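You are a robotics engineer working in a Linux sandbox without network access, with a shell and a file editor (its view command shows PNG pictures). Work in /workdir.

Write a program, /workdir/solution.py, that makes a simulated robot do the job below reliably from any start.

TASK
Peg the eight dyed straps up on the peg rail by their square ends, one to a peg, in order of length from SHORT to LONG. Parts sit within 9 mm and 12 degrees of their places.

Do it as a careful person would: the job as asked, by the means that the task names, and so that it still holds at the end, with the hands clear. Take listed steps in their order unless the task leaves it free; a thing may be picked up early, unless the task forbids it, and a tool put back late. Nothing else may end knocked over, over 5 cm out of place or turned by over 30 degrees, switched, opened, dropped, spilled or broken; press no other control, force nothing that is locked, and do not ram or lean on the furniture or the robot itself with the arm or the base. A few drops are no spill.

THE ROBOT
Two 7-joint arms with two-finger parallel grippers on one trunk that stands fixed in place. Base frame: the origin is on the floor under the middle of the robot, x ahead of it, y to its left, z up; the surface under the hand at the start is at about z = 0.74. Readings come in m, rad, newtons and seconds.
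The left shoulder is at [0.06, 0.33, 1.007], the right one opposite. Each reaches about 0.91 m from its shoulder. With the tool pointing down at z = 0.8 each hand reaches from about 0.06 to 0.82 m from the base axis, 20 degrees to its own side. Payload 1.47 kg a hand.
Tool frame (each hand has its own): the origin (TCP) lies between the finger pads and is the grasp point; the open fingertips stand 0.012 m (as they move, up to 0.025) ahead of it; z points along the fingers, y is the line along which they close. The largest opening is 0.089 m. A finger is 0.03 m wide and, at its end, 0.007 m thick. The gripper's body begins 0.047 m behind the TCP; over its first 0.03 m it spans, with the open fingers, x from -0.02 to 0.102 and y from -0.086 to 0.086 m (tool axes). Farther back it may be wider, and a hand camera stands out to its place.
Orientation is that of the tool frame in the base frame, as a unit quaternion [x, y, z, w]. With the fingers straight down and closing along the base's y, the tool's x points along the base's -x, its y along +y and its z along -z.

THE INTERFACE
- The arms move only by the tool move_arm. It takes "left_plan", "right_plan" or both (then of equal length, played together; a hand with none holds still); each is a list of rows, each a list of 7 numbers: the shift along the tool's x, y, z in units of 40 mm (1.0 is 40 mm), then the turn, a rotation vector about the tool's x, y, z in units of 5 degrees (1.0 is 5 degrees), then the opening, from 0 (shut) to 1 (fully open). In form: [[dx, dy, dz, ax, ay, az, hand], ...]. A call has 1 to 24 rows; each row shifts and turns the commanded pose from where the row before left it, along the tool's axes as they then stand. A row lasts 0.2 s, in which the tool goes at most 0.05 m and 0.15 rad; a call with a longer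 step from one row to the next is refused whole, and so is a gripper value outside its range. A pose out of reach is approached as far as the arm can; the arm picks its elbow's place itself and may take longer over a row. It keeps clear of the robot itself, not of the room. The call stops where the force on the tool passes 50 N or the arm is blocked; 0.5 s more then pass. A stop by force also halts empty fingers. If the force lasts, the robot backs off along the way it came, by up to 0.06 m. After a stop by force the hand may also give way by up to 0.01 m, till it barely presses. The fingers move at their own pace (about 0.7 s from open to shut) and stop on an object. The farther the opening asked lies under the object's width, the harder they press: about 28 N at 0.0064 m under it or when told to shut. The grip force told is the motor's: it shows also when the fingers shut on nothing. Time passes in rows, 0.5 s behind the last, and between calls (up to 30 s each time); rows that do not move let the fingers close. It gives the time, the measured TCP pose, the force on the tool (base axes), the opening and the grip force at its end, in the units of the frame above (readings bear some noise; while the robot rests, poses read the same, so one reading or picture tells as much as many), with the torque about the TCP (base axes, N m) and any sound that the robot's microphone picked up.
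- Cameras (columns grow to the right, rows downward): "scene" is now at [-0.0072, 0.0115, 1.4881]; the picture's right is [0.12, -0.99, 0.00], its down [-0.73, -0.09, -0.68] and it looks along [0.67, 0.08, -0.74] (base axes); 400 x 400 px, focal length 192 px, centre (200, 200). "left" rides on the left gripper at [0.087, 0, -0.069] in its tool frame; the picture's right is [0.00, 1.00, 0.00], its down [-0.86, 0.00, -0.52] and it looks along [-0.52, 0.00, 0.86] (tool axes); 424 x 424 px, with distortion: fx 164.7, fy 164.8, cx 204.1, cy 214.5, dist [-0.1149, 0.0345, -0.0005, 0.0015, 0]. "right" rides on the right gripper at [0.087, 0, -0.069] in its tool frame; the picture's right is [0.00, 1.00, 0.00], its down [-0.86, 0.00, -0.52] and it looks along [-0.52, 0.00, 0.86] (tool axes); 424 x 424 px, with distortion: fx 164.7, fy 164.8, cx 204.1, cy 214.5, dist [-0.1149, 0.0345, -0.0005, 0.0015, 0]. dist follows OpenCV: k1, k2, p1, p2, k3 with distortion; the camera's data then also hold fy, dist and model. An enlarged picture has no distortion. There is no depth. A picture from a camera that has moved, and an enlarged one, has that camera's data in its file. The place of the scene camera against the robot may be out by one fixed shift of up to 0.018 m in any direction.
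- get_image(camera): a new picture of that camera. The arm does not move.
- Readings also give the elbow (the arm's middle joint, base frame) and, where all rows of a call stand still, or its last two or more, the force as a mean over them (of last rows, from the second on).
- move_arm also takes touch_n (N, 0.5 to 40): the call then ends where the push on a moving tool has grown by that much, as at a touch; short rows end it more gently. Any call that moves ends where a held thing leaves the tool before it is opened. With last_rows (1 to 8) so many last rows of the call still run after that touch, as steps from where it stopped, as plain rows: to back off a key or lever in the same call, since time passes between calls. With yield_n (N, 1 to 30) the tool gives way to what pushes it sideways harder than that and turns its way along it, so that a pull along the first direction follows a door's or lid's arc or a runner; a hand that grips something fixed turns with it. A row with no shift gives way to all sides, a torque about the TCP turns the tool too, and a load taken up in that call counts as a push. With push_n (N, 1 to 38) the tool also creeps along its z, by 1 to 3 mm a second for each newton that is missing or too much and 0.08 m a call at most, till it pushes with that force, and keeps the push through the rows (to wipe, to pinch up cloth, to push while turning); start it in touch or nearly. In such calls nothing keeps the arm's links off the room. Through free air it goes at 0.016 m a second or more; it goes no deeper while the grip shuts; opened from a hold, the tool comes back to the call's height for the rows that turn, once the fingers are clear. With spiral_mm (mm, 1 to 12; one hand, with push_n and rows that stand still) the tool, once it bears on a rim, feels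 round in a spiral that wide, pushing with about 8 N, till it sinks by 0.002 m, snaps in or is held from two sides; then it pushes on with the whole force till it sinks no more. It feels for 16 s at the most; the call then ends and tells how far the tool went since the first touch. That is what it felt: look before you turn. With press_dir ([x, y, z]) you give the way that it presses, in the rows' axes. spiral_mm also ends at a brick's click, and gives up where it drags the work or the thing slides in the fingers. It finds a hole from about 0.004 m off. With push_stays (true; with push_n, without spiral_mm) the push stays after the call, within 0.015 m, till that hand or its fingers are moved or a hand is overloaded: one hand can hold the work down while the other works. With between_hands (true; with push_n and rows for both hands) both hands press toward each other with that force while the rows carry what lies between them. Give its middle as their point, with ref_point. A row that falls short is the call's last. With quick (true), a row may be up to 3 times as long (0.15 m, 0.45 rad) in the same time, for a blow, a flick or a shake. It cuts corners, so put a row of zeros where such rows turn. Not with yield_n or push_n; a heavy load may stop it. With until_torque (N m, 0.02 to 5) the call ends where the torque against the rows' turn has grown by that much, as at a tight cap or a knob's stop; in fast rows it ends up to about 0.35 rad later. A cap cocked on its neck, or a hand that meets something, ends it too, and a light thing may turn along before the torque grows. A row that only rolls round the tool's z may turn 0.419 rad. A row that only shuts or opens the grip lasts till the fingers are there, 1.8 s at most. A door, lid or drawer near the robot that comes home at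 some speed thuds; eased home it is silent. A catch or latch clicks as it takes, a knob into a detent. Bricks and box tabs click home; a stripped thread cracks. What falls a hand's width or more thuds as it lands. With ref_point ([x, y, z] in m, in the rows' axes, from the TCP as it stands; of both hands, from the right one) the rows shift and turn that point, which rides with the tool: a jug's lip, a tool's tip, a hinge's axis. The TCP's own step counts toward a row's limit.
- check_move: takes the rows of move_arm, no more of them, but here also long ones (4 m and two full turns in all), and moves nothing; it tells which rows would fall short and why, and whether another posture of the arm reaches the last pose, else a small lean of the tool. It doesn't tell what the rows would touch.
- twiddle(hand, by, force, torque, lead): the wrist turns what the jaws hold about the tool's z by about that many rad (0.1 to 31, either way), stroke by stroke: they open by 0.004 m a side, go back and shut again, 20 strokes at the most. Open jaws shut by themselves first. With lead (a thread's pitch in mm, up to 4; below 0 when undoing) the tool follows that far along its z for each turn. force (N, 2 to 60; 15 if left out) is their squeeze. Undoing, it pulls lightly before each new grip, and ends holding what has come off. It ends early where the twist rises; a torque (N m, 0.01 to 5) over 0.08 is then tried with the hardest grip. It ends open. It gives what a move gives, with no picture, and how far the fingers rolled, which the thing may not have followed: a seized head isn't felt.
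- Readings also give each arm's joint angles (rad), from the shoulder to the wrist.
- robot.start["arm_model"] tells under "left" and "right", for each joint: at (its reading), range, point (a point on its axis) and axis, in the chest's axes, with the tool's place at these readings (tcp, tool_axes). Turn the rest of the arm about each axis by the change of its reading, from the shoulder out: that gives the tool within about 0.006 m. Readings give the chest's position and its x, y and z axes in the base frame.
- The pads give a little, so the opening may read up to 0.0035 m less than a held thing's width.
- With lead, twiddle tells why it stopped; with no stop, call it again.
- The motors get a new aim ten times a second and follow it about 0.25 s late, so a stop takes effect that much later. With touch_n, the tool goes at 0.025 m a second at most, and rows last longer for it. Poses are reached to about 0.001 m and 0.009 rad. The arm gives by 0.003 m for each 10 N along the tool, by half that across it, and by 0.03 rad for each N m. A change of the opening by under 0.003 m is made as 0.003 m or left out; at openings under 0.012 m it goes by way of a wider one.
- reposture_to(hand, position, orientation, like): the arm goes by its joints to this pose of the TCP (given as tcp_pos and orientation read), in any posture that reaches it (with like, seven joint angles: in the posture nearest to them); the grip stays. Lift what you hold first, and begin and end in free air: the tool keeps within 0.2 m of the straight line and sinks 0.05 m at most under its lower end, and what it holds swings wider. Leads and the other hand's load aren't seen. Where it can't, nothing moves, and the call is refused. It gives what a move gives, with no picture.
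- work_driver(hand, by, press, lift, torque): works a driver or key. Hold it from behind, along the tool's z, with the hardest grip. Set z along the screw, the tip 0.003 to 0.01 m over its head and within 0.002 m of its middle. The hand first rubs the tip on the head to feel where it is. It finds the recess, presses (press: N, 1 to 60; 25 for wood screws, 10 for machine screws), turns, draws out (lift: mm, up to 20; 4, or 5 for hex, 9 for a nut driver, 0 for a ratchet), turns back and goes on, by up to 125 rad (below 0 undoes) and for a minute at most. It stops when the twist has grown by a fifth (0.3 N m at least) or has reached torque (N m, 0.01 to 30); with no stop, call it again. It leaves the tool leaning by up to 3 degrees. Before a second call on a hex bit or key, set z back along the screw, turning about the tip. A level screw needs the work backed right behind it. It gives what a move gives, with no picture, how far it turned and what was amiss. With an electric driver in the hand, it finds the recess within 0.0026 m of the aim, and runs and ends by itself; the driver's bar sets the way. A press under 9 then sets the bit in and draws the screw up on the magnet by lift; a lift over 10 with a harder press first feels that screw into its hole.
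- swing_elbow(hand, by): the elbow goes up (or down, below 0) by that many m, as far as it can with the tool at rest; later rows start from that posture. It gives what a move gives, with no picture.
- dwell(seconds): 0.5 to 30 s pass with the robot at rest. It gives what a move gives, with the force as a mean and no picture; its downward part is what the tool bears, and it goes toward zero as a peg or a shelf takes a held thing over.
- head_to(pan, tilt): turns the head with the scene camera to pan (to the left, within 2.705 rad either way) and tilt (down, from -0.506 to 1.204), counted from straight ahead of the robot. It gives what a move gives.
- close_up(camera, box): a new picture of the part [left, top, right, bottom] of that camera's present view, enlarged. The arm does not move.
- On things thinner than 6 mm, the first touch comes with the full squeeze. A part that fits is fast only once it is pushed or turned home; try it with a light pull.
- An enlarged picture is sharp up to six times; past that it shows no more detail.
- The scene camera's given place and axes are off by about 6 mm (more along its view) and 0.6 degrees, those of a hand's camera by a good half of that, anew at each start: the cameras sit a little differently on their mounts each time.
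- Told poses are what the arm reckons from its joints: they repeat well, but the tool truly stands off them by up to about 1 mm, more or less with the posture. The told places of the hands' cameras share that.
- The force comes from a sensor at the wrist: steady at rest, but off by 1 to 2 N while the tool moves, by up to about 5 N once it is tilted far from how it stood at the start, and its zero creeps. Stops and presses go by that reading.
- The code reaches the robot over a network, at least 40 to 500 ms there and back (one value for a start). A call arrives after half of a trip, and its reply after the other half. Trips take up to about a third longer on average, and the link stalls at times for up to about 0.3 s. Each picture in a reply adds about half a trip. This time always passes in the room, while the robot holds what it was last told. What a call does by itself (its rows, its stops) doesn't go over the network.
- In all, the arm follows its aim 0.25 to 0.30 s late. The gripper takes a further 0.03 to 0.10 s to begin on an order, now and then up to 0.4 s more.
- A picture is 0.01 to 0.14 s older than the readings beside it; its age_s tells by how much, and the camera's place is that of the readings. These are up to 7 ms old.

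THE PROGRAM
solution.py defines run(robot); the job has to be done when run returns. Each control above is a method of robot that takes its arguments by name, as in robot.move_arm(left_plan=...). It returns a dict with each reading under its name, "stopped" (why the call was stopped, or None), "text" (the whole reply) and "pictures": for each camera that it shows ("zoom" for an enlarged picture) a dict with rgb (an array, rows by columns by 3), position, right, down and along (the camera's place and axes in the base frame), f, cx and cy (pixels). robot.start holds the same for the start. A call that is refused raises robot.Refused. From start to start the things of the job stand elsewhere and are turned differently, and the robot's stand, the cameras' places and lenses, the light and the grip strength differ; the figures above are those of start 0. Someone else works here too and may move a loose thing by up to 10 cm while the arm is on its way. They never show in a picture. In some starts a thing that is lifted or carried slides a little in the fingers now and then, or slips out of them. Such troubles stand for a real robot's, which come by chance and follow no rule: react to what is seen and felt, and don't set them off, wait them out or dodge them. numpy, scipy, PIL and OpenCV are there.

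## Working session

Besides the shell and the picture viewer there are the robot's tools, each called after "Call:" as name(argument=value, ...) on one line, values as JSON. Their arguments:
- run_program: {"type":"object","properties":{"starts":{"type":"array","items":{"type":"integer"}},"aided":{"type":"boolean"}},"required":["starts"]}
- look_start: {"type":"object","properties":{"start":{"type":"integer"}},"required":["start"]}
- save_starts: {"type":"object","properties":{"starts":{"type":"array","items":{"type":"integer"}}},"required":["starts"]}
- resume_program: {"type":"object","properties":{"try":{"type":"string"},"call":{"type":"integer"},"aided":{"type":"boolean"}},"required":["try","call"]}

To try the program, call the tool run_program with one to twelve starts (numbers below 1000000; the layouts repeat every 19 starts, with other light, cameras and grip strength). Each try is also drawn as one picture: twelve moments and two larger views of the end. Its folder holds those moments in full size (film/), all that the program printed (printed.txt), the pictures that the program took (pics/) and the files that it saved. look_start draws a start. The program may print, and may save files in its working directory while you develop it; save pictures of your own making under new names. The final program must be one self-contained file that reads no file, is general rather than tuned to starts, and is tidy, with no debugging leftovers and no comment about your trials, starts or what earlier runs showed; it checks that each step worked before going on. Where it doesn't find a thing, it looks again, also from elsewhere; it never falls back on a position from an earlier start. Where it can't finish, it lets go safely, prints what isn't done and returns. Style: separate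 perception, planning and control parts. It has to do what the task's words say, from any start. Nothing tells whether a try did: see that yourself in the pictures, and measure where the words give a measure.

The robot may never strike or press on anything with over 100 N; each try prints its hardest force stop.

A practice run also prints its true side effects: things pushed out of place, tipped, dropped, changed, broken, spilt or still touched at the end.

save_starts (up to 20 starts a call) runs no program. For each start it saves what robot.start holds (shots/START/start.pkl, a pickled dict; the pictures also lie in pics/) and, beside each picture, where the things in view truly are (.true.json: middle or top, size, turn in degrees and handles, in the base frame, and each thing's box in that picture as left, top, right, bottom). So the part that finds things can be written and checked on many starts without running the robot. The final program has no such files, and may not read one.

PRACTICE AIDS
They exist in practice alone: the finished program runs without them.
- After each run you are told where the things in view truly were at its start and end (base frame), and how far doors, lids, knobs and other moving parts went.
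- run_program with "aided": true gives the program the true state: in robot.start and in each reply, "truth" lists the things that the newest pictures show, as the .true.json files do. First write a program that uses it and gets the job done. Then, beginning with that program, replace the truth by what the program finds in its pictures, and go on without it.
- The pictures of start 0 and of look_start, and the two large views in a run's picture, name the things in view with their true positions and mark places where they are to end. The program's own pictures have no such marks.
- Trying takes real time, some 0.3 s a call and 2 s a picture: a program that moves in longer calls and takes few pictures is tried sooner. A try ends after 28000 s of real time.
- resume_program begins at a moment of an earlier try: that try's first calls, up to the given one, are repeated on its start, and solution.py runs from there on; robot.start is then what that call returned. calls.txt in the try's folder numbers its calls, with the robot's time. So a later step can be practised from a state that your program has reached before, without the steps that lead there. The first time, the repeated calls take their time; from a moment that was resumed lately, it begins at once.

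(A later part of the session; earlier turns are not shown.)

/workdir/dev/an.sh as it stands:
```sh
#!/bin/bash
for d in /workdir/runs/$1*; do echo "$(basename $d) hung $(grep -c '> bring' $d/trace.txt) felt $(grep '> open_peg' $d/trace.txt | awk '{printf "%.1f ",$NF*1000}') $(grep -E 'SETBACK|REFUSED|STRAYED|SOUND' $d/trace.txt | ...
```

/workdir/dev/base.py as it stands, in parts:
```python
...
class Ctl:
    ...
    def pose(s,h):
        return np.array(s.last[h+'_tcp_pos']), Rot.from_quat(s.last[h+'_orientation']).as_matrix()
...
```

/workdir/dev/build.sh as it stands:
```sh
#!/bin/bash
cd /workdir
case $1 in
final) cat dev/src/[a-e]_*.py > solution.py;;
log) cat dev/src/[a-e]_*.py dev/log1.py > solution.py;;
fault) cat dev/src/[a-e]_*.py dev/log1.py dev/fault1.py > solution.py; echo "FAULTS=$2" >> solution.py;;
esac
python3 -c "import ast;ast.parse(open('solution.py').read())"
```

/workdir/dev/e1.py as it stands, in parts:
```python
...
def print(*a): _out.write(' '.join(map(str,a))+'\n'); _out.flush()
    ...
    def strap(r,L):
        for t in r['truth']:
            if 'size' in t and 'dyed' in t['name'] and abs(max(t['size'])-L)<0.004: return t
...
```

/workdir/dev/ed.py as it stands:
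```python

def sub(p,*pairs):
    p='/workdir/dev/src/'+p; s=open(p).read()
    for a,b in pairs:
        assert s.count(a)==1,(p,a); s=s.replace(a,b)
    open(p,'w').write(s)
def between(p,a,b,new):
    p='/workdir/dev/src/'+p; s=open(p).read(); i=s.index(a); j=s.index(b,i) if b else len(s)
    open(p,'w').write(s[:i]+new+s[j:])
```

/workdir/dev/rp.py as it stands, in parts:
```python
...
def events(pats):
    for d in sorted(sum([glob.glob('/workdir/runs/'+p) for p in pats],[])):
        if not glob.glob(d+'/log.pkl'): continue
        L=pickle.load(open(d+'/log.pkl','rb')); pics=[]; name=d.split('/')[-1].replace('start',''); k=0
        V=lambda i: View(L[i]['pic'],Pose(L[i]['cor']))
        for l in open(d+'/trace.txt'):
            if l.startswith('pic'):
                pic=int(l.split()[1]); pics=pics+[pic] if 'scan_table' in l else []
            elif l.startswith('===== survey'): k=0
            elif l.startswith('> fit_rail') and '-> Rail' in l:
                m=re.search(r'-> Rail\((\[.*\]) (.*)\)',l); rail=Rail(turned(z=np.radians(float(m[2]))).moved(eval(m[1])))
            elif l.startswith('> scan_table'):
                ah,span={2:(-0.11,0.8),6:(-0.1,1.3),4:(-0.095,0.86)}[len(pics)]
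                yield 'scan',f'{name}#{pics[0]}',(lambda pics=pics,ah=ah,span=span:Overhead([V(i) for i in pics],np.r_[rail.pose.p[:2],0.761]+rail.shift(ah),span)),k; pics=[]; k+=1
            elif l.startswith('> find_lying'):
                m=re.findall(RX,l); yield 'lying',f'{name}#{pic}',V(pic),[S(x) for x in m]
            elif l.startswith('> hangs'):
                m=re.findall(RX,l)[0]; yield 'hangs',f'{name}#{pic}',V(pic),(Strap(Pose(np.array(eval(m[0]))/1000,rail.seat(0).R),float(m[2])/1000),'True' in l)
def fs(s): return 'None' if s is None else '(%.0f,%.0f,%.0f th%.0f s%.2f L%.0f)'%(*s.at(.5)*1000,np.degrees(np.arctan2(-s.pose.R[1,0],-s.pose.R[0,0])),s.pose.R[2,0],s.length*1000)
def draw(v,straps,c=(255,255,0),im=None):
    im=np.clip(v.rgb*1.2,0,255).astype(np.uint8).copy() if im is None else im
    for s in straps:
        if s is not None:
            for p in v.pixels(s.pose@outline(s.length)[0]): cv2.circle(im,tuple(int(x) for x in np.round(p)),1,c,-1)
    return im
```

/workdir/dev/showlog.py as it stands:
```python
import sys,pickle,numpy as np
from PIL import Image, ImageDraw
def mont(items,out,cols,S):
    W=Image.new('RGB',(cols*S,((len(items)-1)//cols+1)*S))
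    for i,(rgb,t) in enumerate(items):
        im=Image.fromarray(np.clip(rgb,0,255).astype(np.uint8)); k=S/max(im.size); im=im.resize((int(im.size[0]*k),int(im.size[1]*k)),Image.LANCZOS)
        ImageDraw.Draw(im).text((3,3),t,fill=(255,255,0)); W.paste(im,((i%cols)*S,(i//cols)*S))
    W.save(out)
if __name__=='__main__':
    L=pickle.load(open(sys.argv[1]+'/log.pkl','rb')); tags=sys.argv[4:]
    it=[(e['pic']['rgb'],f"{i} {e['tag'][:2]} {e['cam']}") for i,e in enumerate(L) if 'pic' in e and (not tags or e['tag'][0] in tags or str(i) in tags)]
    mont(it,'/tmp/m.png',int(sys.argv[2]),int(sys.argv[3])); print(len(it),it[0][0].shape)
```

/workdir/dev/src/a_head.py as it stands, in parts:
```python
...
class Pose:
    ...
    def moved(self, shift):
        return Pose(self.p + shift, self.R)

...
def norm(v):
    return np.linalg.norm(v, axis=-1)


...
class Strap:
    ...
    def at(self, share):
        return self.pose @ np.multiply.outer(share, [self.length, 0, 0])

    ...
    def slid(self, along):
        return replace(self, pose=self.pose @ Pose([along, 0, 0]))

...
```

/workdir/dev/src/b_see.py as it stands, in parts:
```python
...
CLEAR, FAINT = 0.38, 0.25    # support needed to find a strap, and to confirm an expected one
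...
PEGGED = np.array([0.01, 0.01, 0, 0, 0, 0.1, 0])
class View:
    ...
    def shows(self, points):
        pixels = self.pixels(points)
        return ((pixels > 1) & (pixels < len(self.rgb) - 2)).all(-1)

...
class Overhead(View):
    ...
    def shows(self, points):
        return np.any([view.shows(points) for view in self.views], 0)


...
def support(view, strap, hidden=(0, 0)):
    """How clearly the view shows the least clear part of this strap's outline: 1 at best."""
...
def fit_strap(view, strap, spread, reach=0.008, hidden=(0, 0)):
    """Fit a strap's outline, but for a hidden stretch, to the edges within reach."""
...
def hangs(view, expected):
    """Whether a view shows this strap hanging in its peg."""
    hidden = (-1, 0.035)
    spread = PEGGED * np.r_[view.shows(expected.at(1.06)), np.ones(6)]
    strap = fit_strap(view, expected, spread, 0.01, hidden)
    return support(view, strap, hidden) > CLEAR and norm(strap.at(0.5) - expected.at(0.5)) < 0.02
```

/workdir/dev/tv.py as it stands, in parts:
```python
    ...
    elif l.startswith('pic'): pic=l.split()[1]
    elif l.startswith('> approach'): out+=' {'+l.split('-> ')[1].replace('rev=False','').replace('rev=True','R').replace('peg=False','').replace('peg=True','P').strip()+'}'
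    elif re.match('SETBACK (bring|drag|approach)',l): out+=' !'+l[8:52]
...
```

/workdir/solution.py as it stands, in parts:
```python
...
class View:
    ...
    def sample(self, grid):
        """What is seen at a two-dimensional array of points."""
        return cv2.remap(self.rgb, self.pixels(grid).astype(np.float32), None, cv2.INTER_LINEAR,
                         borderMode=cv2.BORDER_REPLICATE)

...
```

Call:
run_program(starts=[25,28,33,608068])

```text
start 25: the program ran to its end; ended at 782 s after 494 calls; force stops 0; side effects: none; picture: runs/044_start25/film.png
truly, at the start (base frame, m): black dyed short strap middle [0.431, -0.03, 0.759], turned -101.0 degrees; brown dyed short strap middle [0.471, 0.174, 0.759], turned -101.0 degrees; black dyed short strap middle [0.41, -0.132, 0.759], turned -101.0 degrees; beige dyed short strap middle [0.451, 0.072, 0.759], turned -101.0 degrees; brown dyed short strap middle [0.481, 0.225, 0.759], turned -101.0 degrees; black dyed short strap middle [0.42, -0.081, 0.759], turned -101.0 degrees; red dyed short strap middle [0.461, 0.123, 0.759], turned -101.0 degrees; black dyed short strap middle [0.441, 0.021, 0.759], turned -101.0 degrees; seventh rail peg jaw middle [0.625, -0.1, 1.022], turned to -0.0 degrees (shut 0.0, open 27.0); eighth rail peg jaw middle [0.625, -0.16, 1.022], turned to -0.0 degrees (shut 0.0, open 27.0); sixth rail peg jaw middle [0.625, -0.04, 1.022], turned to -0.0 degrees (shut 0.0, open 27.0); fifth rail peg jaw middle [0.625, 0.02, 1.022], turned to -0.0 degrees (shut 0.0, open 27.0); fourth rail peg jaw middle [0.625, 0.08, 1.022], turned to -0.0 degrees (shut 0.0, open 27.0); second rail peg jaw middle [0.625, 0.2, 1.022], turned to -0.0 degrees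 (shut 0.0, open 27.0); third rail peg jaw middle [0.625, 0.14, 1.022], turned to -0.0 degrees (shut 0.0, open 27.0); first rail peg jaw middle [0.625, 0.26, 1.022], turned to -0.0 degrees (shut 0.0, open 27.0)
truly, at the end (base frame, m): black dyed short strap middle [0.629, 0.26, 0.957], turned -90.0 degrees; brown dyed short strap middle [0.629, 0.199, 0.949], turned -90.0 degrees; black dyed short strap middle [0.629, 0.139, 0.941], turned 90.0 degrees; beige dyed short strap middle [0.629, 0.08, 0.934], turned -90.0 degrees; brown dyed short strap middle [0.629, 0.02, 0.927], turned -90.0 degrees; black dyed short strap middle [0.629, -0.04, 0.919], turned -90.0 degrees; red dyed short strap middle [0.629, -0.1, 0.913], turned -90.0 degrees; black dyed short strap middle [0.629, -0.16, 0.904], turned -90.0 degrees; first rail peg jaw middle [0.625, 0.26, 1.022], turned to 5.4 degrees (shut 0.0, open 27.0); second rail peg jaw middle [0.625, 0.2, 1.022], turned to 5.3 degrees (shut 0.0, open 27.0); eighth rail peg jaw middle [0.625, -0.16, 1.022], turned to 5.0 degrees (shut 0.0, open 27.0); third rail peg jaw middle [0.625, 0.14, 1.022], turned to 5.1 degrees (shut 0.0, open 27.0); seventh rail peg jaw middle [0.625, -0.1, 1.022], turned to 4.9 degrees (shut 0.0, open 27.0); fourth rail peg jaw middle [0.625, 0.08, 1.022], turned to 4.7 degrees (shut 0.0, open 27.0); sixth rail peg jaw middle [0.625, -0.04, 1.022], turned to 4.8 degrees (shut 0.0, open 27.0); fifth rail peg jaw middle [0.625, 0.02, 1.022], turned to 4.8 degrees (shut 0.0, open 27.0)
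truly, parts that move: seventh rail peg jaw turns from 0 (shut) to 27 (open) degrees: -0 at the start, -0 to 18.2 on the way, 4.9 at the end; eighth rail peg jaw turns from 0 (shut) to 27 (open) degrees: -0 at the start, -0 to 18.9 on the way, 5 at the end; sixth rail peg jaw turns from 0 (shut) to 27 (open) degrees: -0 at the start, -0 to 16.6 on the way, 4.8 at the end; fifth rail peg jaw turns from 0 (shut) to 27 (open) degrees: -0 at the start, -0 to 16.3 on the way, 4.8 at the end; fourth rail peg jaw turns from 0 (shut) to 27 (open) degrees: -0 at the start, -0 to 16.8 on the way, 4.7 at the end; second rail peg jaw turns from 0 (shut) to 27 (open) degrees: -0 at the start, -0 to 20.9 on the way, 5.3 at the end; third rail peg jaw turns from 0 (shut) to 27 (open) degrees: -0 at the start, -0 to 20.8 on the way, 5.1 at the end; first rail peg jaw turns from 0 (shut) to 27 (open) degrees: -0 at the start, -0 to 21 on the way, 5.4 at the end
Peg 3: fault; looking again.
Peg 6: fault; looking again.
All straps hang in their pegs, from SHORT to LONG.

start 28: the program ran to its end; ended at 752 s after 487 calls; force stops 0; side effects: none; picture: runs/044_start28/film.png
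truly, at the start (base frame, m): black dyed short strap middle [0.523, -0.028, 0.759], turned -86.0 degrees; brown dyed short strap middle [0.506, 0.179, 0.759], turned -86.0 degrees; black dyed short strap middle [0.531, -0.132, 0.759], turned -86.0 degrees; beige dyed short strap middle [0.514, 0.075, 0.759], turned -86.0 degrees; brown dyed short strap middle [0.502, 0.231, 0.759], turned -86.0 degrees; black dyed short strap middle [0.527, -0.08, 0.759], turned -86.0 degrees; red dyed short strap middle [0.51, 0.127, 0.759], turned -86.0 degrees; black dyed short strap middle [0.519, 0.023, 0.759], turned -86.0 degrees; seventh rail peg jaw middle [0.675, -0.1, 1.022], turned to -0.0 degrees (shut 0.0, open 27.0); eighth rail peg jaw middle [0.675, -0.16, 1.022], turned to -0.0 degrees (shut 0.0, open 27.0); sixth rail peg jaw middle [0.675, -0.04, 1.022], turned to -0.0 degrees (shut 0.0, open 27.0); second rail peg jaw middle [0.675, 0.2, 1.022], turned to -0.0 degrees (shut 0.0, open 27.0); third rail peg jaw middle [0.675, 0.14, 1.022], turned to -0.0 degrees (shut 0.0, open 27.0); first rail peg jaw middle [0.675, 0.26, 1.022], turned to -0.0 degrees (shut 0.0, open 27.0); fifth rail peg jaw middle [0.675, 0.02, 1.022], turned to -0.0 degrees (shut 0.0, open 27.0); fourth rail peg jaw middle [0.675, 0.08, 1.022], turned to -0.0 degrees (shut 0.0, open 27.0)
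truly, at the end (base frame, m): black dyed short strap middle [0.679, 0.26, 0.958], turned -90.0 degrees; brown dyed short strap middle [0.679, 0.199, 0.951], turned -90.0 degrees; black dyed short strap middle [0.679, 0.139, 0.942], turned -90.0 degrees; beige dyed short strap middle [0.679, 0.079, 0.936], turned -90.0 degrees; brown dyed short strap middle [0.679, 0.019, 0.928], turned -90.0 degrees; black dyed short strap middle [0.679, -0.038, 0.918], turned -90.0 degrees; red dyed short strap middle [0.679, -0.099, 0.91], turned -90.0 degrees; black dyed short strap middle [0.679, -0.159, 0.903], turned -90.0 degrees; first rail peg jaw middle [0.675, 0.26, 1.022], turned to 4.7 degrees (shut 0.0, open 27.0); second rail peg jaw middle [0.675, 0.2, 1.022], turned to 4.9 degrees (shut 0.0, open 27.0); eighth rail peg jaw middle [0.675, -0.16, 1.022], turned to 4.8 degrees (shut 0.0, open 27.0); third rail peg jaw middle [0.675, 0.14, 1.022], turned to 5.1 degrees (shut 0.0, open 27.0); seventh rail peg jaw middle [0.675, -0.1, 1.022], turned to 4.8 degrees (shut 0.0, open 27.0); fourth rail peg jaw middle [0.675, 0.08, 1.022], turned to 5.2 degrees (shut 0.0, open 27.0)
truly, parts that move: seventh rail peg jaw turns from 0 (shut) to 27 (open) degrees: -0 at the start, -0 to 16.6 on the way, 4.8 at the end; eighth rail peg jaw turns from 0 (shut) to 27 (open) degrees: -0 at the start, -0 to 17.4 on the way, 4.8 at the end; sixth rail peg jaw turns from 0 (shut) to 27 (open) degrees: -0 at the start, -0 to 16.1 on the way, 4.7 at the end; second rail peg jaw turns from 0 (shut) to 27 (open) degrees: -0 at the start, -0 to 19.5 on the way, 4.9 at the end; third rail peg jaw turns from 0 (shut) to 27 (open) degrees: -0 at the start, -0 to 20.5 on the way, 5.1 at the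 end; first rail peg jaw turns from 0 (shut) to 27 (open) degrees: -0 at the start, -0 to 17.7 on the way, 4.7 at the end; fifth rail peg jaw turns from 0 (shut) to 27 (open) degrees: -0 at the start, -0 to 17 on the way, 4.9 at the end; fourth rail peg jaw turns from 0 (shut) to 27 (open) degrees: -0 at the start, -0 to 19.1 on the way, 5.2 at the end
Peg 3: fault; looking again.
Peg 6: fault; looking again.
All straps hang in their pegs, from SHORT to LONG.

start 33: the program ran to its end; ended at 876 s after 517 calls; force stops 0; side effects: none; picture: runs/044_start33/film.png
truly, at the start (base frame, m): black dyed short strap middle [0.609, -0.082, 0.759], turned -96.0 degrees; brown dyed short strap middle [0.631, 0.124, 0.759], turned -96.0 degrees; black dyed short strap middle [0.597, -0.186, 0.759], turned -96.0 degrees; beige dyed short strap middle [0.62, 0.021, 0.759], turned -96.0 degrees; brown dyed short strap middle [0.637, 0.176, 0.759], turned -96.0 degrees; black dyed short strap middle [0.603, -0.134, 0.759], turned -96.0 degrees; red dyed short strap middle [0.626, 0.073, 0.759], turned -96.0 degrees; black dyed short strap middle [0.614, -0.031, 0.759], turned -96.0 degrees
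truly, at the end (base frame, m): black dyed short strap middle [0.779, 0.212, 0.955], turned -90.0 degrees; brown dyed short strap middle [0.779, 0.149, 0.949], turned -90.0 degrees; black dyed short strap middle [0.779, 0.089, 0.941], turned 90.0 degrees; beige dyed short strap middle [0.779, 0.028, 0.935], turned -90.0 degrees; brown dyed short strap middle [0.779, -0.028, 0.925], turned -90.0 degrees; black dyed short strap middle [0.779, -0.088, 0.916], turned -90.0 degrees; red dyed short strap middle [0.779, -0.149, 0.91], turned -90.0 degrees; black dyed short strap middle [0.779, -0.21, 0.904], turned -90.0 degrees
truly, parts that move: first rail peg jaw turns from 0 (shut) to 27 (open) degrees: -0 at the start, -0 to 20.6 on the way, 5.4 at the end; second rail peg jaw turns from 0 (shut) to 27 (open) degrees: -0 at the start, -0 to 18.9 on the way, 5 at the end; third rail peg jaw turns from 0 (shut) to 27 (open) degrees: -0 at the start, -0 to 18.5 on the way, 4.9 at the end; fourth rail peg jaw turns from 0 (shut) to 27 (open) degrees: -0 at the start, -0 to 20.9 on the way, 5.4 at the end; fifth rail peg jaw turns from 0 (shut) to 27 (open) degrees: -0 at the start, -0 to 17.7 on the way, 4.9 at the end; sixth rail peg jaw turns from 0 (shut) to 27 (open) degrees: -0 at the start, -0 to 21.3 on the way, 5.4 at the end; seventh rail peg jaw turns from 0 (shut) to 27 (open) degrees: -0 at the start, -0 to 18.6 on the way, 4.9 at the end; eighth rail peg jaw turns from 0 (shut) to 27 (open) degrees: -0 at the start, -0 to 15.5 on the way, 4.9 at the end
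Peg 3: fault; looking again.
Peg 6: fault; looking again.
Not done: no strap hangs in pegs [8], counted from the left.

start 608068: the program ran to its end; ended at 825 s after 469 calls; force stops 0; side effects: none; picture: runs/044_start608068/film.png
truly, at the start (base frame, m): black dyed short strap middle [0.586, -0.022, 0.759], turned -97.0 degrees; brown dyed short strap middle [0.611, 0.184, 0.759], turned -97.0 degrees; black dyed short strap middle [0.574, -0.126, 0.759], turned -97.0 degrees; beige dyed short strap middle [0.598, 0.081, 0.759], turned -97.0 degrees; brown dyed short strap middle [0.617, 0.236, 0.759], turned -97.0 degrees; black dyed short strap middle [0.58, -0.074, 0.759], turned -97.0 degrees; red dyed short strap middle [0.604, 0.133, 0.759], turned -97.0 degrees; black dyed short strap middle [0.592, 0.029, 0.759], turned -97.0 degrees; third rail peg jaw middle [0.775, 0.14, 1.022], turned to -0.0 degrees (shut 0.0, open 27.0); second rail peg jaw middle [0.775, 0.2, 1.022], turned to -0.0 degrees (shut 0.0, open 27.0); fourth rail peg jaw middle [0.775, 0.08, 1.022], turned to -0.0 degrees (shut 0.0, open 27.0); first rail peg jaw middle [0.775, 0.26, 1.022], turned to -0.0 degrees (shut 0.0, open 27.0)
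truly, at the end (base frame, m): black dyed short strap middle [0.779, 0.259, 0.958], turned -90.0 degrees; brown dyed short strap middle [0.779, 0.199, 0.949], turned -90.0 degrees; black dyed short strap middle [0.779, 0.14, 0.941], turned -90.0 degrees; beige dyed short strap middle [0.779, 0.08, 0.933], turned -90.0 degrees; brown dyed short strap middle [0.779, 0.019, 0.926], turned -90.0 degrees; black dyed short strap middle [0.779, -0.042, 0.921], turned -90.0 degrees; red dyed short strap middle [0.779, -0.101, 0.914], turned -90.0 degrees; black dyed short strap middle [0.779, -0.161, 0.905], turned -90.0 degrees
truly, parts that move: third rail peg jaw turns from 0 (shut) to 27 (open) degrees: -0 at the start, -0 to 19.2 on the way, 6.5 at the end; second rail peg jaw turns from 0 (shut) to 27 (open) degrees: -0 at the start, -0 to 14.4 on the way, 4.8 at the end; fourth rail peg jaw turns from 0 (shut) to 27 (open) degrees: -0 at the start, -0 to 19.2 on the way, 5.1 at the end; first rail peg jaw turns from 0 (shut) to 27 (open) degrees: -0 at the start, -0 to 15 on the way, 5.1 at the end; fifth rail peg jaw turns from 0 (shut) to 27 (open) degrees: -0 at the start, -0 to 18.3 on the way, 4.9 at the end; sixth rail peg jaw turns from 0 (shut) to 27 (open) degrees: -0 at the start, -0 to 17.3 on the way, 4.8 at the end; seventh rail peg jaw turns from 0 (shut) to 27 (open) degrees: -0 at the start, -0 to 17.5 on the way, 4.8 at the end; eighth rail peg jaw turns from 0 (shut) to 27 (open) degrees: -0 at the start, -0 to 19.6 on the way, 5.1 at the end
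Peg 3: fault; looking again.
Peg 6: fault; looking again.
All straps hang in their pegs, from SHORT to LONG.
```

```bash
cd /workdir && dev/build.sh final; dev/an.sh 044; for d in runs/044*; do echo $d; grep -E "===== (drag|survey)|find_standing|SETBACK|FAULT|> approach|> drag" $d/trace.txt | cut -c1-70 | tr '\n' '|' | sed 's/=====//g; s/> approach/ap/g'; echo; done
```

```text
044_start25 hung 9 felt -2.7 0.2 -0.0 0.1 -0.1 0.7 -0.0 0.1  SETBACK bring fault;REFUSED reposture_to was refused: it found no way there; nothing moved {'hand': 'left', 'position': [0.4421359;STRAYED left 0.9 [0.271, 0.365, -0.325, 2.421, -1.381, -0.775, 0.546];SETBACK bring fault;REFUSED reposture_to was refused: it found no way there; nothing moved {'hand': 'left', 'position': [0.4903843;STRAYED left 0.9 [1.213, 0.377, -0.775, 1.986, -2.065, -0.311, -0.67];
044_start28 hung 9 felt -5.0 -0.7 0.3 0.2 0.0 1.3 0.2 0.4  SETBACK bring fault;SETBACK bring fault;
044_start33 hung 9 felt -5.6 -1.5 0.6 0.2 2.1 0.9 0.8 -1.8  SETBACK bring fault;SETBACK bring fault;
044_start608068 hung 9 felt 0.7 0.1 0.9 -0.1 -0.9 -0.3 -0.2 -0.3  SETBACK bring fault;SETBACK bring fault;
runs/044_start25
 survey _|ap 0 -> right 0.047 0 rev=False peg=True|ap 1 -> right 0.054 0 rev=False peg=True|ap 2 -> right 0.062 0 rev=False peg=True|FAULT drop|SETBACK bring fault| survey _|ap 2 -> None| drag _ 2|> drag 2 -> None| survey _|ap 2 -> None| drag _ 2|> drag 2 -> None| survey _|ap 2 -> left 0.102 46 rev=True peg=False|ap 2 -> right 0.062 0 rev=False peg=True|ap 3 -> right 0.069 0 rev=False peg=True|ap 4 -> right 0.077 0 rev=False peg=True|ap 5 -> left 0.084 0 rev=False peg=True|FAULT drop|SETBACK bring fault| survey _|ap 5 -> left 0.084 0 rev=False peg=True|ap 6 -> left 0.091 0 rev=False peg=True|ap 7 -> left 0.099 0 rev=False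 peg=True| survey _|
runs/044_start28
 survey _|ap 0 -> right 0.047 0 rev=False peg=True|ap 1 -> right 0.054 0 rev=False peg=True|ap 2 -> right 0.062 0 rev=False peg=True|FAULT drop|SETBACK bring fault| survey _|> find_standing 0.7610 -> |ap 3 -> right 0.069 0 rev=False peg=True|ap 4 -> right 0.077 8 rev=False peg=True|ap 5 -> left 0.084 0 rev=False peg=True|FAULT drop|SETBACK bring fault| survey _|ap 2 -> right 0.062 0 rev=False peg=True|ap 5 -> left 0.084 0 rev=False peg=True|ap 6 -> left 0.092 0 rev=False peg=True|ap 6 -> left 0.092 0 rev=False peg=True|ap 7 -> left 0.099 0 rev=False peg=True| survey _|
runs/044_start33
 survey _|ap 0 -> left 0.047 22 rev=False peg=True|ap 1 -> right 0.055 8 rev=False peg=True|ap 2 -> right 0.063 0 rev=False peg=True|FAULT drop|SETBACK bring fault| survey _|ap 2 -> None| drag _ 2|> drag 2 -> None| survey _|ap 2 -> None| drag _ 2|> drag 2 -> None| survey _|ap 2 -> left 0.104 34 rev=True peg=False|ap 2 -> right 0.063 0 rev=False peg=True|ap 3 -> right 0.070 0 rev=False peg=True|ap 4 -> left 0.077 0 rev=False peg=True|ap 5 -> left 0.086 8 rev=False peg=True|FAULT drop|SETBACK bring fault| survey _|ap 5 -> left 0.086 0 rev=False peg=True|ap 6 -> left 0.092 0 rev=False peg=True|ap 7 -> right 0.101 0 rev=False peg=True| survey _|> find_standing 0.7610 -> |
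runs/044_start608068
 survey _|ap 0 -> left 0.048 22 rev=False peg=True|ap 1 -> left 0.055 15 rev=False peg=True|ap 2 -> right 0.063 8 rev=False peg=True|FAULT drop|SETBACK bring fault| survey _|ap 2 -> None| drag _ 2|> drag 2 -> None| survey _|ap 2 -> left 0.104 20 rev=False peg=False|ap 2 -> right 0.063 0 rev=False peg=True|ap 3 -> right 0.070 0 rev=False peg=True|ap 4 -> left 0.077 8 rev=False peg=True|ap 5 -> left 0.086 0 rev=False peg=True|FAULT drop|SETBACK bring fault| survey _|ap 5 -> left 0.086 0 rev=False peg=True|ap 6 -> left 0.092 0 rev=False peg=True|ap 7 -> left 0.101 0 rev=False peg=True| survey _|
```

```bash
cd /workdir/dev && cat > q3.py <<'E'
from rp import *
items=[]
ev=[e for e in events(['044_start33']) if e[0]=='hangs']
for kind,name,v,(s,ok) in ev[-9:]:
    hidden=(-1,0.035); spread=PEGGED*np.r_[v.shows(s.at(1.06)),np.ones(6)]
    f=fit_strap(v,s,spread,0.01,hidden)
    print(name,ok,'%.2f %.2f'%(support(v,s,hidden),support(v,f,hidden)),((f.at(.5)-s.at(.5))*1000).round(1))
im=draw(v,[f])
mont([(v.rgb,name),(v.rgb[130:290,240:400],'zoom'),(im[130:290,240:400],'fit')],'/tmp/m.png',3,500)
E
sed -i "s/pics=pics+\[pic\] if 'scan_table' in l else \[\]/pics=pics+[pic] if 'scan_table' in l or 'overlook' in l else []/" rp.py; OMP_NUM_THREADS=1 python3 q3.py
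```

```text
044_33#67 True 0.86 0.90 [-0.  -0.3  0.6]
044_33#68 True 0.46 0.78 [ 0.   3.  -4.6]
044_33#68 True 0.76 0.76 [-0.  -0.6 -1.8]
044_33#68 True 0.63 0.78 [-0.  -1.1  1.7]
044_33#68 True 0.31 0.76 [-0.  -2.   2.5]
044_33#68 True 0.37 0.69 [0.  2.1 2.7]
044_33#68 True 0.13 0.79 [0.  2.3 5.1]
044_33#68 True 0.10 0.74 [0.  2.4 6. ]
044_33#68 False -0.03 0.09 [ 0.   2.  -4.3]
```

View /tmp/m.png

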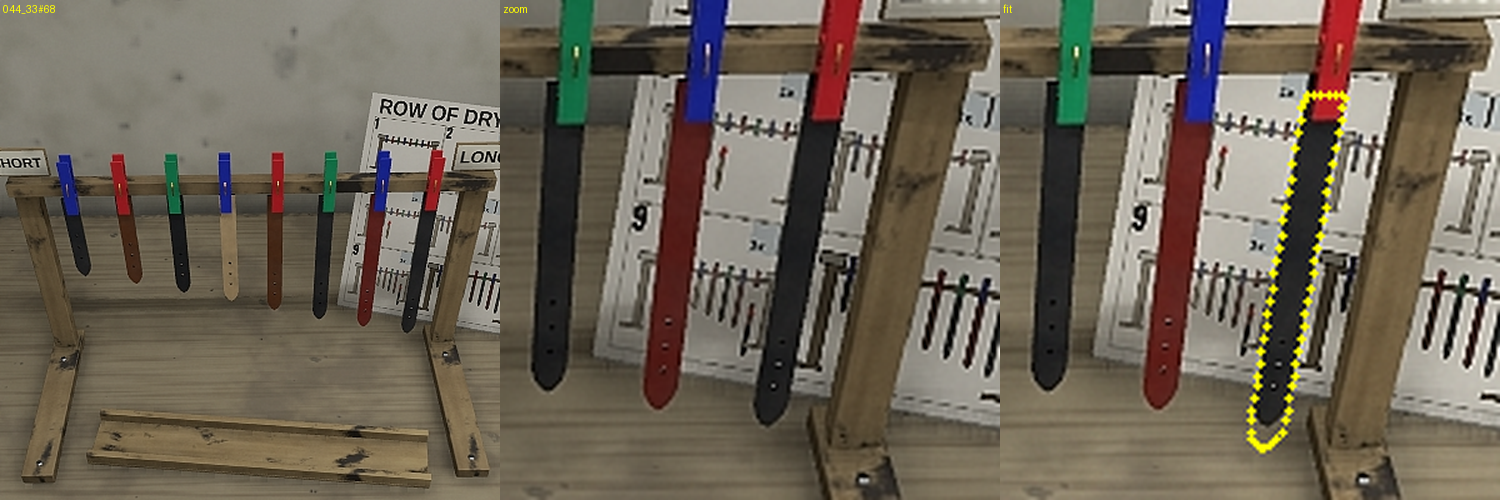

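```bash
cd /workdir/dev && python3 - <<'E'
from ed import *
sub('b_see.py',('''    strap = fit_strap(view, expected, spread, 0.01, hidden)
    return support(view, strap, hidden) > CLEAR and norm(strap.at(0.5) - expected.at(0.5)) < 0.02
''','''    fits = (fit_strap(view, expected.slid(by), spread, 0.01, hidden) for by in (0, -0.008, 0.008))
    return any(support(view, fit, hidden) > CLEAR and norm(fit.at(0.5) - expected.at(0.5)) < 0.02
               for fit in fits)
'''))
E
cat > q4.py <<'E'
from rp import *
from collections import Counter
C=Counter(); items=[]; worst=[]
for kind,name,v,x in events(['03[5-9]*','040*','04[2-4]*']):
    if kind=='scan' and name.startswith('044_28') and x==0: items.append((v().rgb[60:660],name))
    if kind!='hangs': continue
    s,ok=x
    if ok: C['was true']+=1
    else:
        r=hangs(v,s); C[('was false',r)]+=1
        if r: print(name,fs(s)); items.append((draw(v,[s]),name))
    if not ok and v.pose.p[2]>1.4:
        # the gap between two pegs is always empty
        for dy in (-0.03,0.03):
            C[('gap',hangs(v,replace(s,pose=s.pose.moved([0,dy,0]))))]+=1
print(C)
mont(items[:8],'/tmp/m.png',4,400)
E
OMP_NUM_THREADS=1 timeout 570 python3 q4.py
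```

```text
035_532261#59 (774,-208,907 th179 s-1.00 L213)
044_33#68 (777,-210,905 th179 s-1.00 L217)
Counter({'was true': 680, ('gap', False): 82, ('was false', False): 40, ('was false', True): 2})
```

View /tmp/m.png

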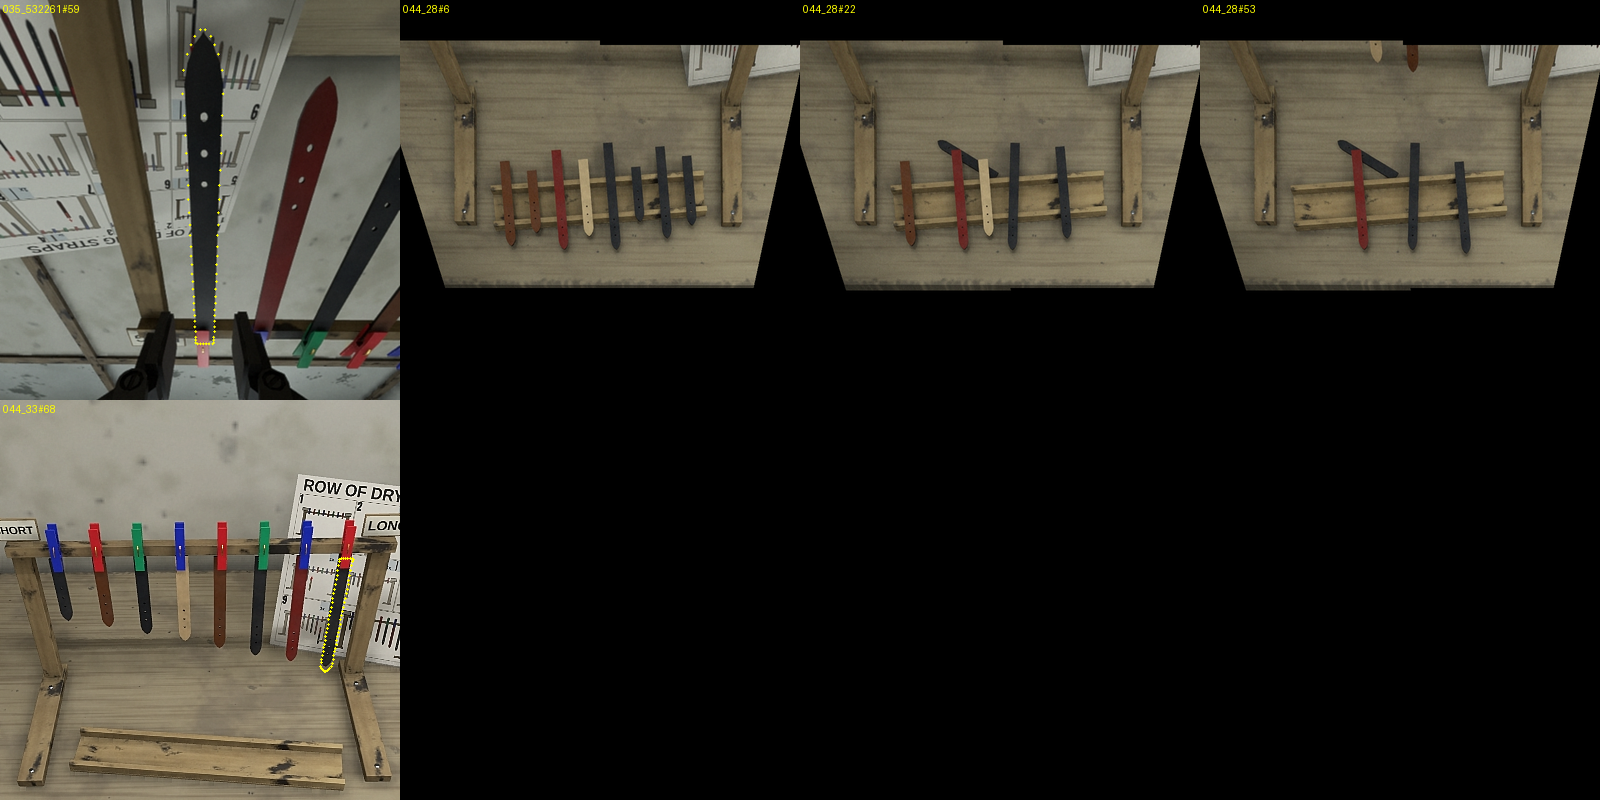

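```bash
cd /workdir && dev/build.sh final && python3 dev/lint.py; awk 'length>100' solution.py; md5sum solution.py; cp dev/src/*.py dev/bak/v5/ && cp solution.py dev/bak/v5/final_solution.txt; diff dev/bak/v4/final_solution.txt solution.py | grep '^>' | cut -c3-; grep -nE "open\(|pickle|truth|note\(" solution.py; python3 - <<'E'
import random,glob,re
used={int(re.search(r'start(\d+)',d)[1]) for d in glob.glob('/workdir/runs/*start*')}
random.seed(4501); lay=list(range(19)); random.shuffle(lay)
out=[]
for l in lay+random.sample(lay,5):
    while True:
        n=random.randrange(1000,52000)*19+l
        if n not in used: out.append(n); break
print(out[:12],out[12:])
E
```

```text
unused run 1526
undefined set()
spacing 45 'y\n\n'
1534 lines 'r pegs, from SHORT to LONG.")\n'
6e5c7a4c5e8ff8bdbab23975e422130b  solution.py
STRAP_LEVEL = TABLE + REST_HEIGHT + STRAP_THICKNESS
    on_edge: bool = False       # then the frame only marks the line of its upper edge
def find_standing(view, earlier, height):
    """Straps that stand on an edge: slender patches that have turned dark since an earlier view."""
    grid = view.on_level(np.indices(view.rgb.shape[:2]).T, height)
    now, before = (cv2.blur(some.sample(grid).mean(2), (2, 2)) for some in (view, earlier))
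    labels, _ = ndimage.label((now < 0.65 * before) & view.shows(grid))
    straps = []
    for label in np.flatnonzero(np.bincount(labels.flat) > 100)[1:]:
        patch = grid[labels == label]
        middle = patch.mean(0)
        axes = np.linalg.svd(patch - middle, full_matrices=False)[2]
        local = (patch - middle) @ axes.T
        ends = middle + np.outer([local[:, 0].min(), local[:, 0].max()], axes[0])
        if np.ptp(local[:, 1]) < 2 * STRAP_WIDTH < np.ptp(local[:, 0]) / 2:
            straps.append(replace(lying_between(*ends), on_edge=True))
    return straps


    fits = (fit_strap(view, expected.slid(by), spread, 0.01, hidden) for by in (0, -0.008, 0.008))
    return any(support(view, fit, hidden) > CLEAR and norm(fit.at(0.5) - expected.at(0.5)) < 0.02
               for fit in fits)
def strokes(rail, strap, slot, others):
    """Strokes of the fingertips (start, way, turn): across a strap that stands on an edge, to tip
    it over, or else such as drag it into the open and turn its point to the robot."""
    if strap.on_edge:
        across = np.copysign(1, heading[1]) * np.cross(UP, strap.pose.R[:, 0])
        return [(strap.at(share) - 0.03 * side * across, 0.045 * side * across, 0)
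                for side, share in product((1, -1), (0.5, 0.2, 0.8))]
    askew, room = np.arctan2(heading[1], -heading[0]), behind_rest(slot, strap) - STRAP_WIDTH / 2
    spots = strap.at(np.array([strap.length - 0.022, strap.length / 2, 0.015]) / strap.length)
    return [(spot, drag_way(rail, spot, room, others), np.clip(1.4 * askew, -most, most))
            for most, spot in product((1.1, 0.6, 0), spots)]


def plan_drag(spaces, rail, strap, slot, others):
    """A way to make one of these strokes: the hand, its first posture and its poses, of which the
    third and fourth begin and end the stroke."""
    for (spot, way, turn), swing, (lean, reverse), hand in product(
            strokes(rail, strap, slot, others), (0, 0.4, -0.4), LOW_HOLDS[1:], HANDS):
        self.first_view = None      # of the table
    def overlook(self, camera, aheads, lefts):
        """A camera's view of the table, in tiles between these lines."""
        under_rail = np.r_[self.rail.pose.p[:2], STRAP_LEVEL]
        return Overhead(views, np.mean(tiles, (0, 1)), max(np.ptp(aheads), np.ptp(lefts)) + 0.2)

    def on_table(self, view, straps, farthest):
        """Those of the straps in a view that are not too far behind the rail and do not hang."""
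        hung = [view.pixels(Strap(self.rail.seat(peg), length).at([0.85]))
        return [strap for strap in straps if self.rail.depth(strap.at(0.5)) < farthest
                and not any(strap.covers(view.on_level(spot, STRAP_LEVEL)) for spot in hung)]

    def scan_table(self, view, farthest):
        """The straps that a view shows lying on the rest or the table."""
        straps = self.on_table(view, find_straps(view, STRAP_LEVEL, LEVEL), farthest)
        """The straps seen on the table, from one viewpoint after another; last, those on edge."""
        near = self.overlook("scene", (-0.34, 0.12), (-0.3, 0, 0.3))
        self.first_view = self.first_view or near
        yield self.scan_table(near, 0.12)
        wide = self.overlook("scene", (0.2, -0.1, -0.4), (-0.55, -0.18, 0.18, 0.55))
        yield self.scan_table(wide, 0.2)
                close = self.overlook(hand, (0.15, -0.1, -0.33), (-0.33, 0, 0.33))
                yield self.scan_table(close, 0.15)
        standing = filter(self.has_fallen, find_standing(near, self.first_view, STRAP_LEVEL))
        yield self.on_table(near, standing, 0.12)
        """Tip a fallen strap over, or draw it over the table to where it is easier to take."""
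        if body.move(hand, down.moved(-0.003 * UP), touch=3, pace=0.003) and not strap.on_edge:
        body, strap = self.body, self.lying[peg]
        if strap.on_edge or self.setbacks[peg] % 3 == 2 and self.has_fallen(strap):
[697436, 83151, 363403, 430020, 776129, 884156, 445438, 915336, 339645, 906109, 244564, 494280] [147345, 637382, 302534, 936447, 171993, 386124, 100210, 336972, 383697, 800221, 248250, 749300]
```

Call:
run_program(starts=[697436,83151,363403,430020,776129,884156,445438,915336,339645,906109,244564,494280])

```text
start 697436: the program ran to its end; ended at 461 s after 342 calls; force stops 0; side effects: none; picture: runs/045_start697436/film.png
truly, at the start (base frame, m): black dyed short strap middle [0.629, -0.064, 0.759], turned -88.0 degrees; brown dyed short strap middle [0.621, 0.144, 0.759], turned -88.0 degrees; black dyed short strap middle [0.634, -0.168, 0.759], turned -88.0 degrees; beige dyed short strap middle [0.625, 0.04, 0.759], turned -88.0 degrees; brown dyed short strap middle [0.619, 0.196, 0.759], turned -88.0 degrees; black dyed short strap middle [0.631, -0.116, 0.759], turned -88.0 degrees; red dyed short strap middle [0.623, 0.092, 0.759], turned -88.0 degrees; black dyed short strap middle [0.627, -0.012, 0.759], turned -88.0 degrees; second rail peg jaw middle [0.675, 0.15, 1.022], turned to -0.0 degrees (shut 0.0, open 27.0); seventh rail peg jaw middle [0.675, -0.15, 1.022], turned to -0.0 degrees (shut 0.0, open 27.0); eighth rail peg jaw middle [0.675, -0.21, 1.022], turned to -0.0 degrees (shut 0.0, open 27.0); third rail peg jaw middle [0.675, 0.09, 1.022], turned to -0.0 degrees (shut 0.0, open 27.0); first rail peg jaw middle [0.675, 0.21, 1.022], turned to -0.0 degrees (shut 0.0, open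 27.0); sixth rail peg jaw middle [0.675, -0.09, 1.022], turned to -0.0 degrees (shut 0.0, open 27.0); fourth rail peg jaw middle [0.675, 0.03, 1.022], turned to -0.0 degrees (shut 0.0, open 27.0); fifth rail peg jaw middle [0.675, -0.03, 1.022], turned to -0.0 degrees (shut 0.0, open 27.0)
truly, at the end (base frame, m): black dyed short strap middle [0.679, 0.208, 0.956], turned -90.0 degrees; brown dyed short strap middle [0.679, 0.149, 0.949], turned -90.0 degrees; black dyed short strap middle [0.679, 0.089, 0.943], turned -90.0 degrees; beige dyed short strap middle [0.679, 0.029, 0.936], turned -90.0 degrees; brown dyed short strap middle [0.679, -0.032, 0.926], turned -90.0 degrees; black dyed short strap middle [0.679, -0.091, 0.919], turned -90.0 degrees; red dyed short strap middle [0.679, -0.152, 0.914], turned -90.0 degrees; black dyed short strap middle [0.679, -0.211, 0.906], turned -90.0 degrees; first rail peg jaw middle [0.675, 0.21, 1.022], turned to 4.8 degrees (shut 0.0, open 27.0); eighth rail peg jaw middle [0.674, -0.21, 1.022], turned to 5.4 degrees (shut 0.0, open 27.0); second rail peg jaw middle [0.675, 0.15, 1.022], turned to 5.1 degrees (shut 0.0, open 27.0); seventh rail peg jaw middle [0.675, -0.15, 1.022], turned to 4.7 degrees (shut 0.0, open 27.0); third rail peg jaw middle [0.675, 0.09, 1.022], turned to 4.7 degrees (shut 0.0, open 27.0); sixth rail peg jaw middle [0.675, -0.09, 1.022], turned to 5.4 degrees (shut 0.0, open 27.0)
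truly, parts that move: second rail peg jaw turns from 0 (shut) to 27 (open) degrees: -0 at the start, -0 to 20 on the way, 5.1 at the end; seventh rail peg jaw turns from 0 (shut) to 27 (open) degrees: -0 at the start, -0 to 17.4 on the way, 4.7 at the end; eighth rail peg jaw turns from 0 (shut) to 27 (open) degrees: -0 at the start, -0 to 21.8 on the way, 5.4 at the end; third rail peg jaw turns from 0 (shut) to 27 (open) degrees: -0 at the start, -0 to 17.3 on the way, 4.7 at the end; first rail peg jaw turns from 0 (shut) to 27 (open) degrees: -0 at the start, -0 to 18.3 on the way, 4.8 at the end; sixth rail peg jaw turns from 0 (shut) to 27 (open) degrees: -0 at the start, -0 to 20.6 on the way, 5.4 at the end; fourth rail peg jaw turns from 0 (shut) to 27 (open) degrees: -0 at the start, -0 to 19.9 on the way, 5.2 at the end; fifth rail peg jaw turns from 0 (shut) to 27 (open) degrees: -0 at the start, -0 to 17.3 on the way, 5.1 at the end
All straps hang in their pegs, from SHORT to LONG.

start 83151: the program ran to its end; ended at 427 s after 342 calls; force stops 0; side effects: none; picture: runs/045_start83151/film.png
truly, at the start (base frame, m): black dyed short strap middle [0.536, -0.065, 0.759], turned -100.0 degrees; brown dyed short strap middle [0.573, 0.139, 0.759], turned -100.0 degrees; black dyed short strap middle [0.517, -0.168, 0.759], turned -100.0 degrees; beige dyed short strap middle [0.554, 0.037, 0.759], turned -100.0 degrees; brown dyed short strap middle [0.582, 0.19, 0.759], turned -100.0 degrees; black dyed short strap middle [0.527, -0.117, 0.759], turned -100.0 degrees; red dyed short strap middle [0.564, 0.088, 0.759], turned -100.0 degrees; black dyed short strap middle [0.545, -0.014, 0.759], turned -100.0 degrees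; seventh rail peg jaw middle [0.675, -0.15, 1.022], turned to -0.0 degrees (shut 0.0, open 27.0); sixth rail peg jaw middle [0.675, -0.09, 1.022], turned to -0.0 degrees (shut 0.0, open 27.0); eighth rail peg jaw middle [0.675, -0.21, 1.022], turned to -0.0 degrees (shut 0.0, open 27.0); fifth rail peg jaw middle [0.675, -0.03, 1.022], turned to -0.0 degrees (shut 0.0, open 27.0); first rail peg jaw middle [0.675, 0.21, 1.022], turned to -0.0 degrees (shut 0.0, open 27.0); second rail peg jaw middle [0.675, 0.15, 1.022], turned to -0.0 degrees (shut 0.0, open 27.0); third rail peg jaw middle [0.675, 0.09, 1.022], turned to -0.0 degrees (shut 0.0, open 27.0); fourth rail peg jaw middle [0.675, 0.03, 1.022], turned to -0.0 degrees (shut 0.0, open 27.0)
truly, at the end (base frame, m): black dyed short strap middle [0.679, 0.209, 0.957], turned -90.0 degrees; brown dyed short strap middle [0.679, 0.149, 0.949], turned -90.0 degrees; black dyed short strap middle [0.679, 0.089, 0.941], turned -90.0 degrees; beige dyed short strap middle [0.679, 0.029, 0.934], turned -90.0 degrees; brown dyed short strap middle [0.679, -0.031, 0.926], turned -90.0 degrees; black dyed short strap middle [0.679, -0.09, 0.919], turned -90.0 degrees; red dyed short strap middle [0.679, -0.15, 0.913], turned -90.0 degrees; black dyed short strap middle [0.679, -0.21, 0.905], turned -90.0 degrees; eighth rail peg jaw middle [0.675, -0.21, 1.022], turned to 5.0 degrees (shut 0.0, open 27.0); first rail peg jaw middle [0.675, 0.21, 1.022], turned to 5.0 degrees (shut 0.0, open 27.0); seventh rail peg jaw middle [0.675, -0.15, 1.022], turned to 5.0 degrees (shut 0.0, open 27.0); second rail peg jaw middle [0.675, 0.15, 1.022], turned to 5.2 degrees (shut 0.0, open 27.0); sixth rail peg jaw middle [0.675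, -0.09, 1.022], turned to 5.0 degrees (shut 0.0, open 27.0); third rail peg jaw middle [0.675, 0.09, 1.022], turned to 5.1 degrees (shut 0.0, open 27.0)
truly, parts that move: seventh rail peg jaw turns from 0 (shut) to 27 (open) degrees: -0 at the start, -0 to 18.1 on the way, 5 at the end; sixth rail peg jaw turns from 0 (shut) to 27 (open) degrees: -0 at the start, -0 to 18.4 on the way, 5 at the end; eighth rail peg jaw turns from 0 (shut) to 27 (open) degrees: -0 at the start, -0 to 19.4 on the way, 5 at the end; fifth rail peg jaw turns from 0 (shut) to 27 (open) degrees: -0 at the start, -0 to 18.7 on the way, 5.3 at the end; first rail peg jaw turns from 0 (shut) to 27 (open) degrees: -0 at the start, -0 to 19.2 on the way, 5 at the end; second rail peg jaw turns from 0 (shut) to 27 (open) degrees: -0 at the start, -0 to 20.8 on the way, 5.2 at the end; third rail peg jaw turns from 0 (shut) to 27 (open) degrees: -0 at the start, -0 to 19.1 on the way, 5.1 at the end; fourth rail peg jaw turns from 0 (shut) to 27 (open) degrees: -0 at the start, -0 to 20.7 on the way, 5.4 at the end
All straps hang in their pegs, from SHORT to LONG.

start 363403: the program ran to its end; ended at 467 s after 341 calls; force stops 0; side effects: none; picture: runs/045_start363403/film.png
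truly, at the start (base frame, m): black dyed short strap middle [0.523, -0.028, 0.759], turned -86.0 degrees; brown dyed short strap middle [0.506, 0.179, 0.759], turned -86.0 degrees; black dyed short strap middle [0.531, -0.132, 0.759], turned -86.0 degrees; beige dyed short strap middle [0.514, 0.075, 0.759], turned -86.0 degrees; brown dyed short strap middle [0.502, 0.231, 0.759], turned -86.0 degrees; black dyed short strap middle [0.527, -0.08, 0.759], turned -86.0 degrees; red dyed short strap middle [0.51, 0.127, 0.759], turned -86.0 degrees; black dyed short strap middle [0.519, 0.023, 0.759], turned -86.0 degrees; eighth rail peg jaw middle [0.675, -0.16, 1.022], turned to -0.0 degrees (shut 0.0, open 27.0); seventh rail peg jaw middle [0.675, -0.1, 1.022], turned to -0.0 degrees (shut 0.0, open 27.0); sixth rail peg jaw middle [0.675, -0.04, 1.022], turned to -0.0 degrees (shut 0.0, open 27.0); fifth rail peg jaw middle [0.675, 0.02, 1.022], turned to -0.0 degrees (shut 0.0, open 27.0); fourth rail peg jaw middle [0.675, 0.08, 1.022], turned to -0.0 degrees (shut 0.0, open 27.0); second rail peg jaw middle [0.675, 0.2, 1.022], turned to -0.0 degrees (shut 0.0, open 27.0); first rail peg jaw middle [0.675, 0.26, 1.022], turned to -0.0 degrees (shut 0.0, open 27.0); third rail peg jaw middle [0.675, 0.14, 1.022], turned to -0.0 degrees (shut 0.0, open 27.0)
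truly, at the end (base frame, m): black dyed short strap middle [0.679, 0.258, 0.956], turned -90.0 degrees; brown dyed short strap middle [0.679, 0.199, 0.949], turned -90.0 degrees; black dyed short strap middle [0.679, 0.139, 0.94], turned -90.0 degrees; beige dyed short strap middle [0.679, 0.079, 0.932], turned -90.0 degrees; brown dyed short strap middle [0.679, 0.019, 0.926], turned -90.0 degrees; black dyed short strap middle [0.679, -0.041, 0.922], turned -90.0 degrees; red dyed short strap middle [0.679, -0.101, 0.915], turned -90.0 degrees; black dyed short strap middle [0.679, -0.161, 0.907], turned -90.0 degrees; first rail peg jaw middle [0.675, 0.26, 1.022], turned to 5.2 degrees (shut 0.0, open 27.0); second rail peg jaw middle [0.675, 0.2, 1.022], turned to 5.0 degrees (shut 0.0, open 27.0); eighth rail peg jaw middle [0.675, -0.16, 1.022], turned to 4.7 degrees (shut 0.0, open 27.0); third rail peg jaw middle [0.675, 0.14, 1.022], turned to 5.5 degrees (shut 0.0, open 27.0); seventh rail peg jaw middle [0.675, -0.1, 1.022], turned to 5.5 degrees (shut 0.0, open 27.0); fourth rail peg jaw middle [0.675, 0.08, 1.022], turned to 4.7 degrees (shut 0.0, open 27.0)
truly, parts that move: eighth rail peg jaw turns from 0 (shut) to 27 (open) degrees: -0 at the start, -0 to 17.1 on the way, 4.7 at the end; seventh rail peg jaw turns from 0 (shut) to 27 (open) degrees: -0 at the start, -0 to 22.1 on the way, 5.5 at the end; sixth rail peg jaw turns from 0 (shut) to 27 (open) degrees: -0 at the start, -0 to 19 on the way, 6.5 at the end; fifth rail peg jaw turns from 0 (shut) to 27 (open) degrees: -0 at the start, -0 to 19.8 on the way, 5.1 at the end; fourth rail peg jaw turns from 0 (shut) to 27 (open) degrees: -0 at the start, -0 to 16 on the way, 4.7 at the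 end; second rail peg jaw turns from 0 (shut) to 27 (open) degrees: -0 at the start, -0 to 18.6 on the way, 5 at the end; first rail peg jaw turns from 0 (shut) to 27 (open) degrees: -0 at the start, -0 to 21.1 on the way, 5.2 at the end; third rail peg jaw turns from 0 (shut) to 27 (open) degrees: -0 at the start, -0 to 22.2 on the way, 5.5 at the end
All straps hang in their pegs, from SHORT to LONG.

start 430020: the program ran to its end; ended at 514 s after 341 calls; force stops 0; side effects: none; picture: runs/045_start430020/film.png
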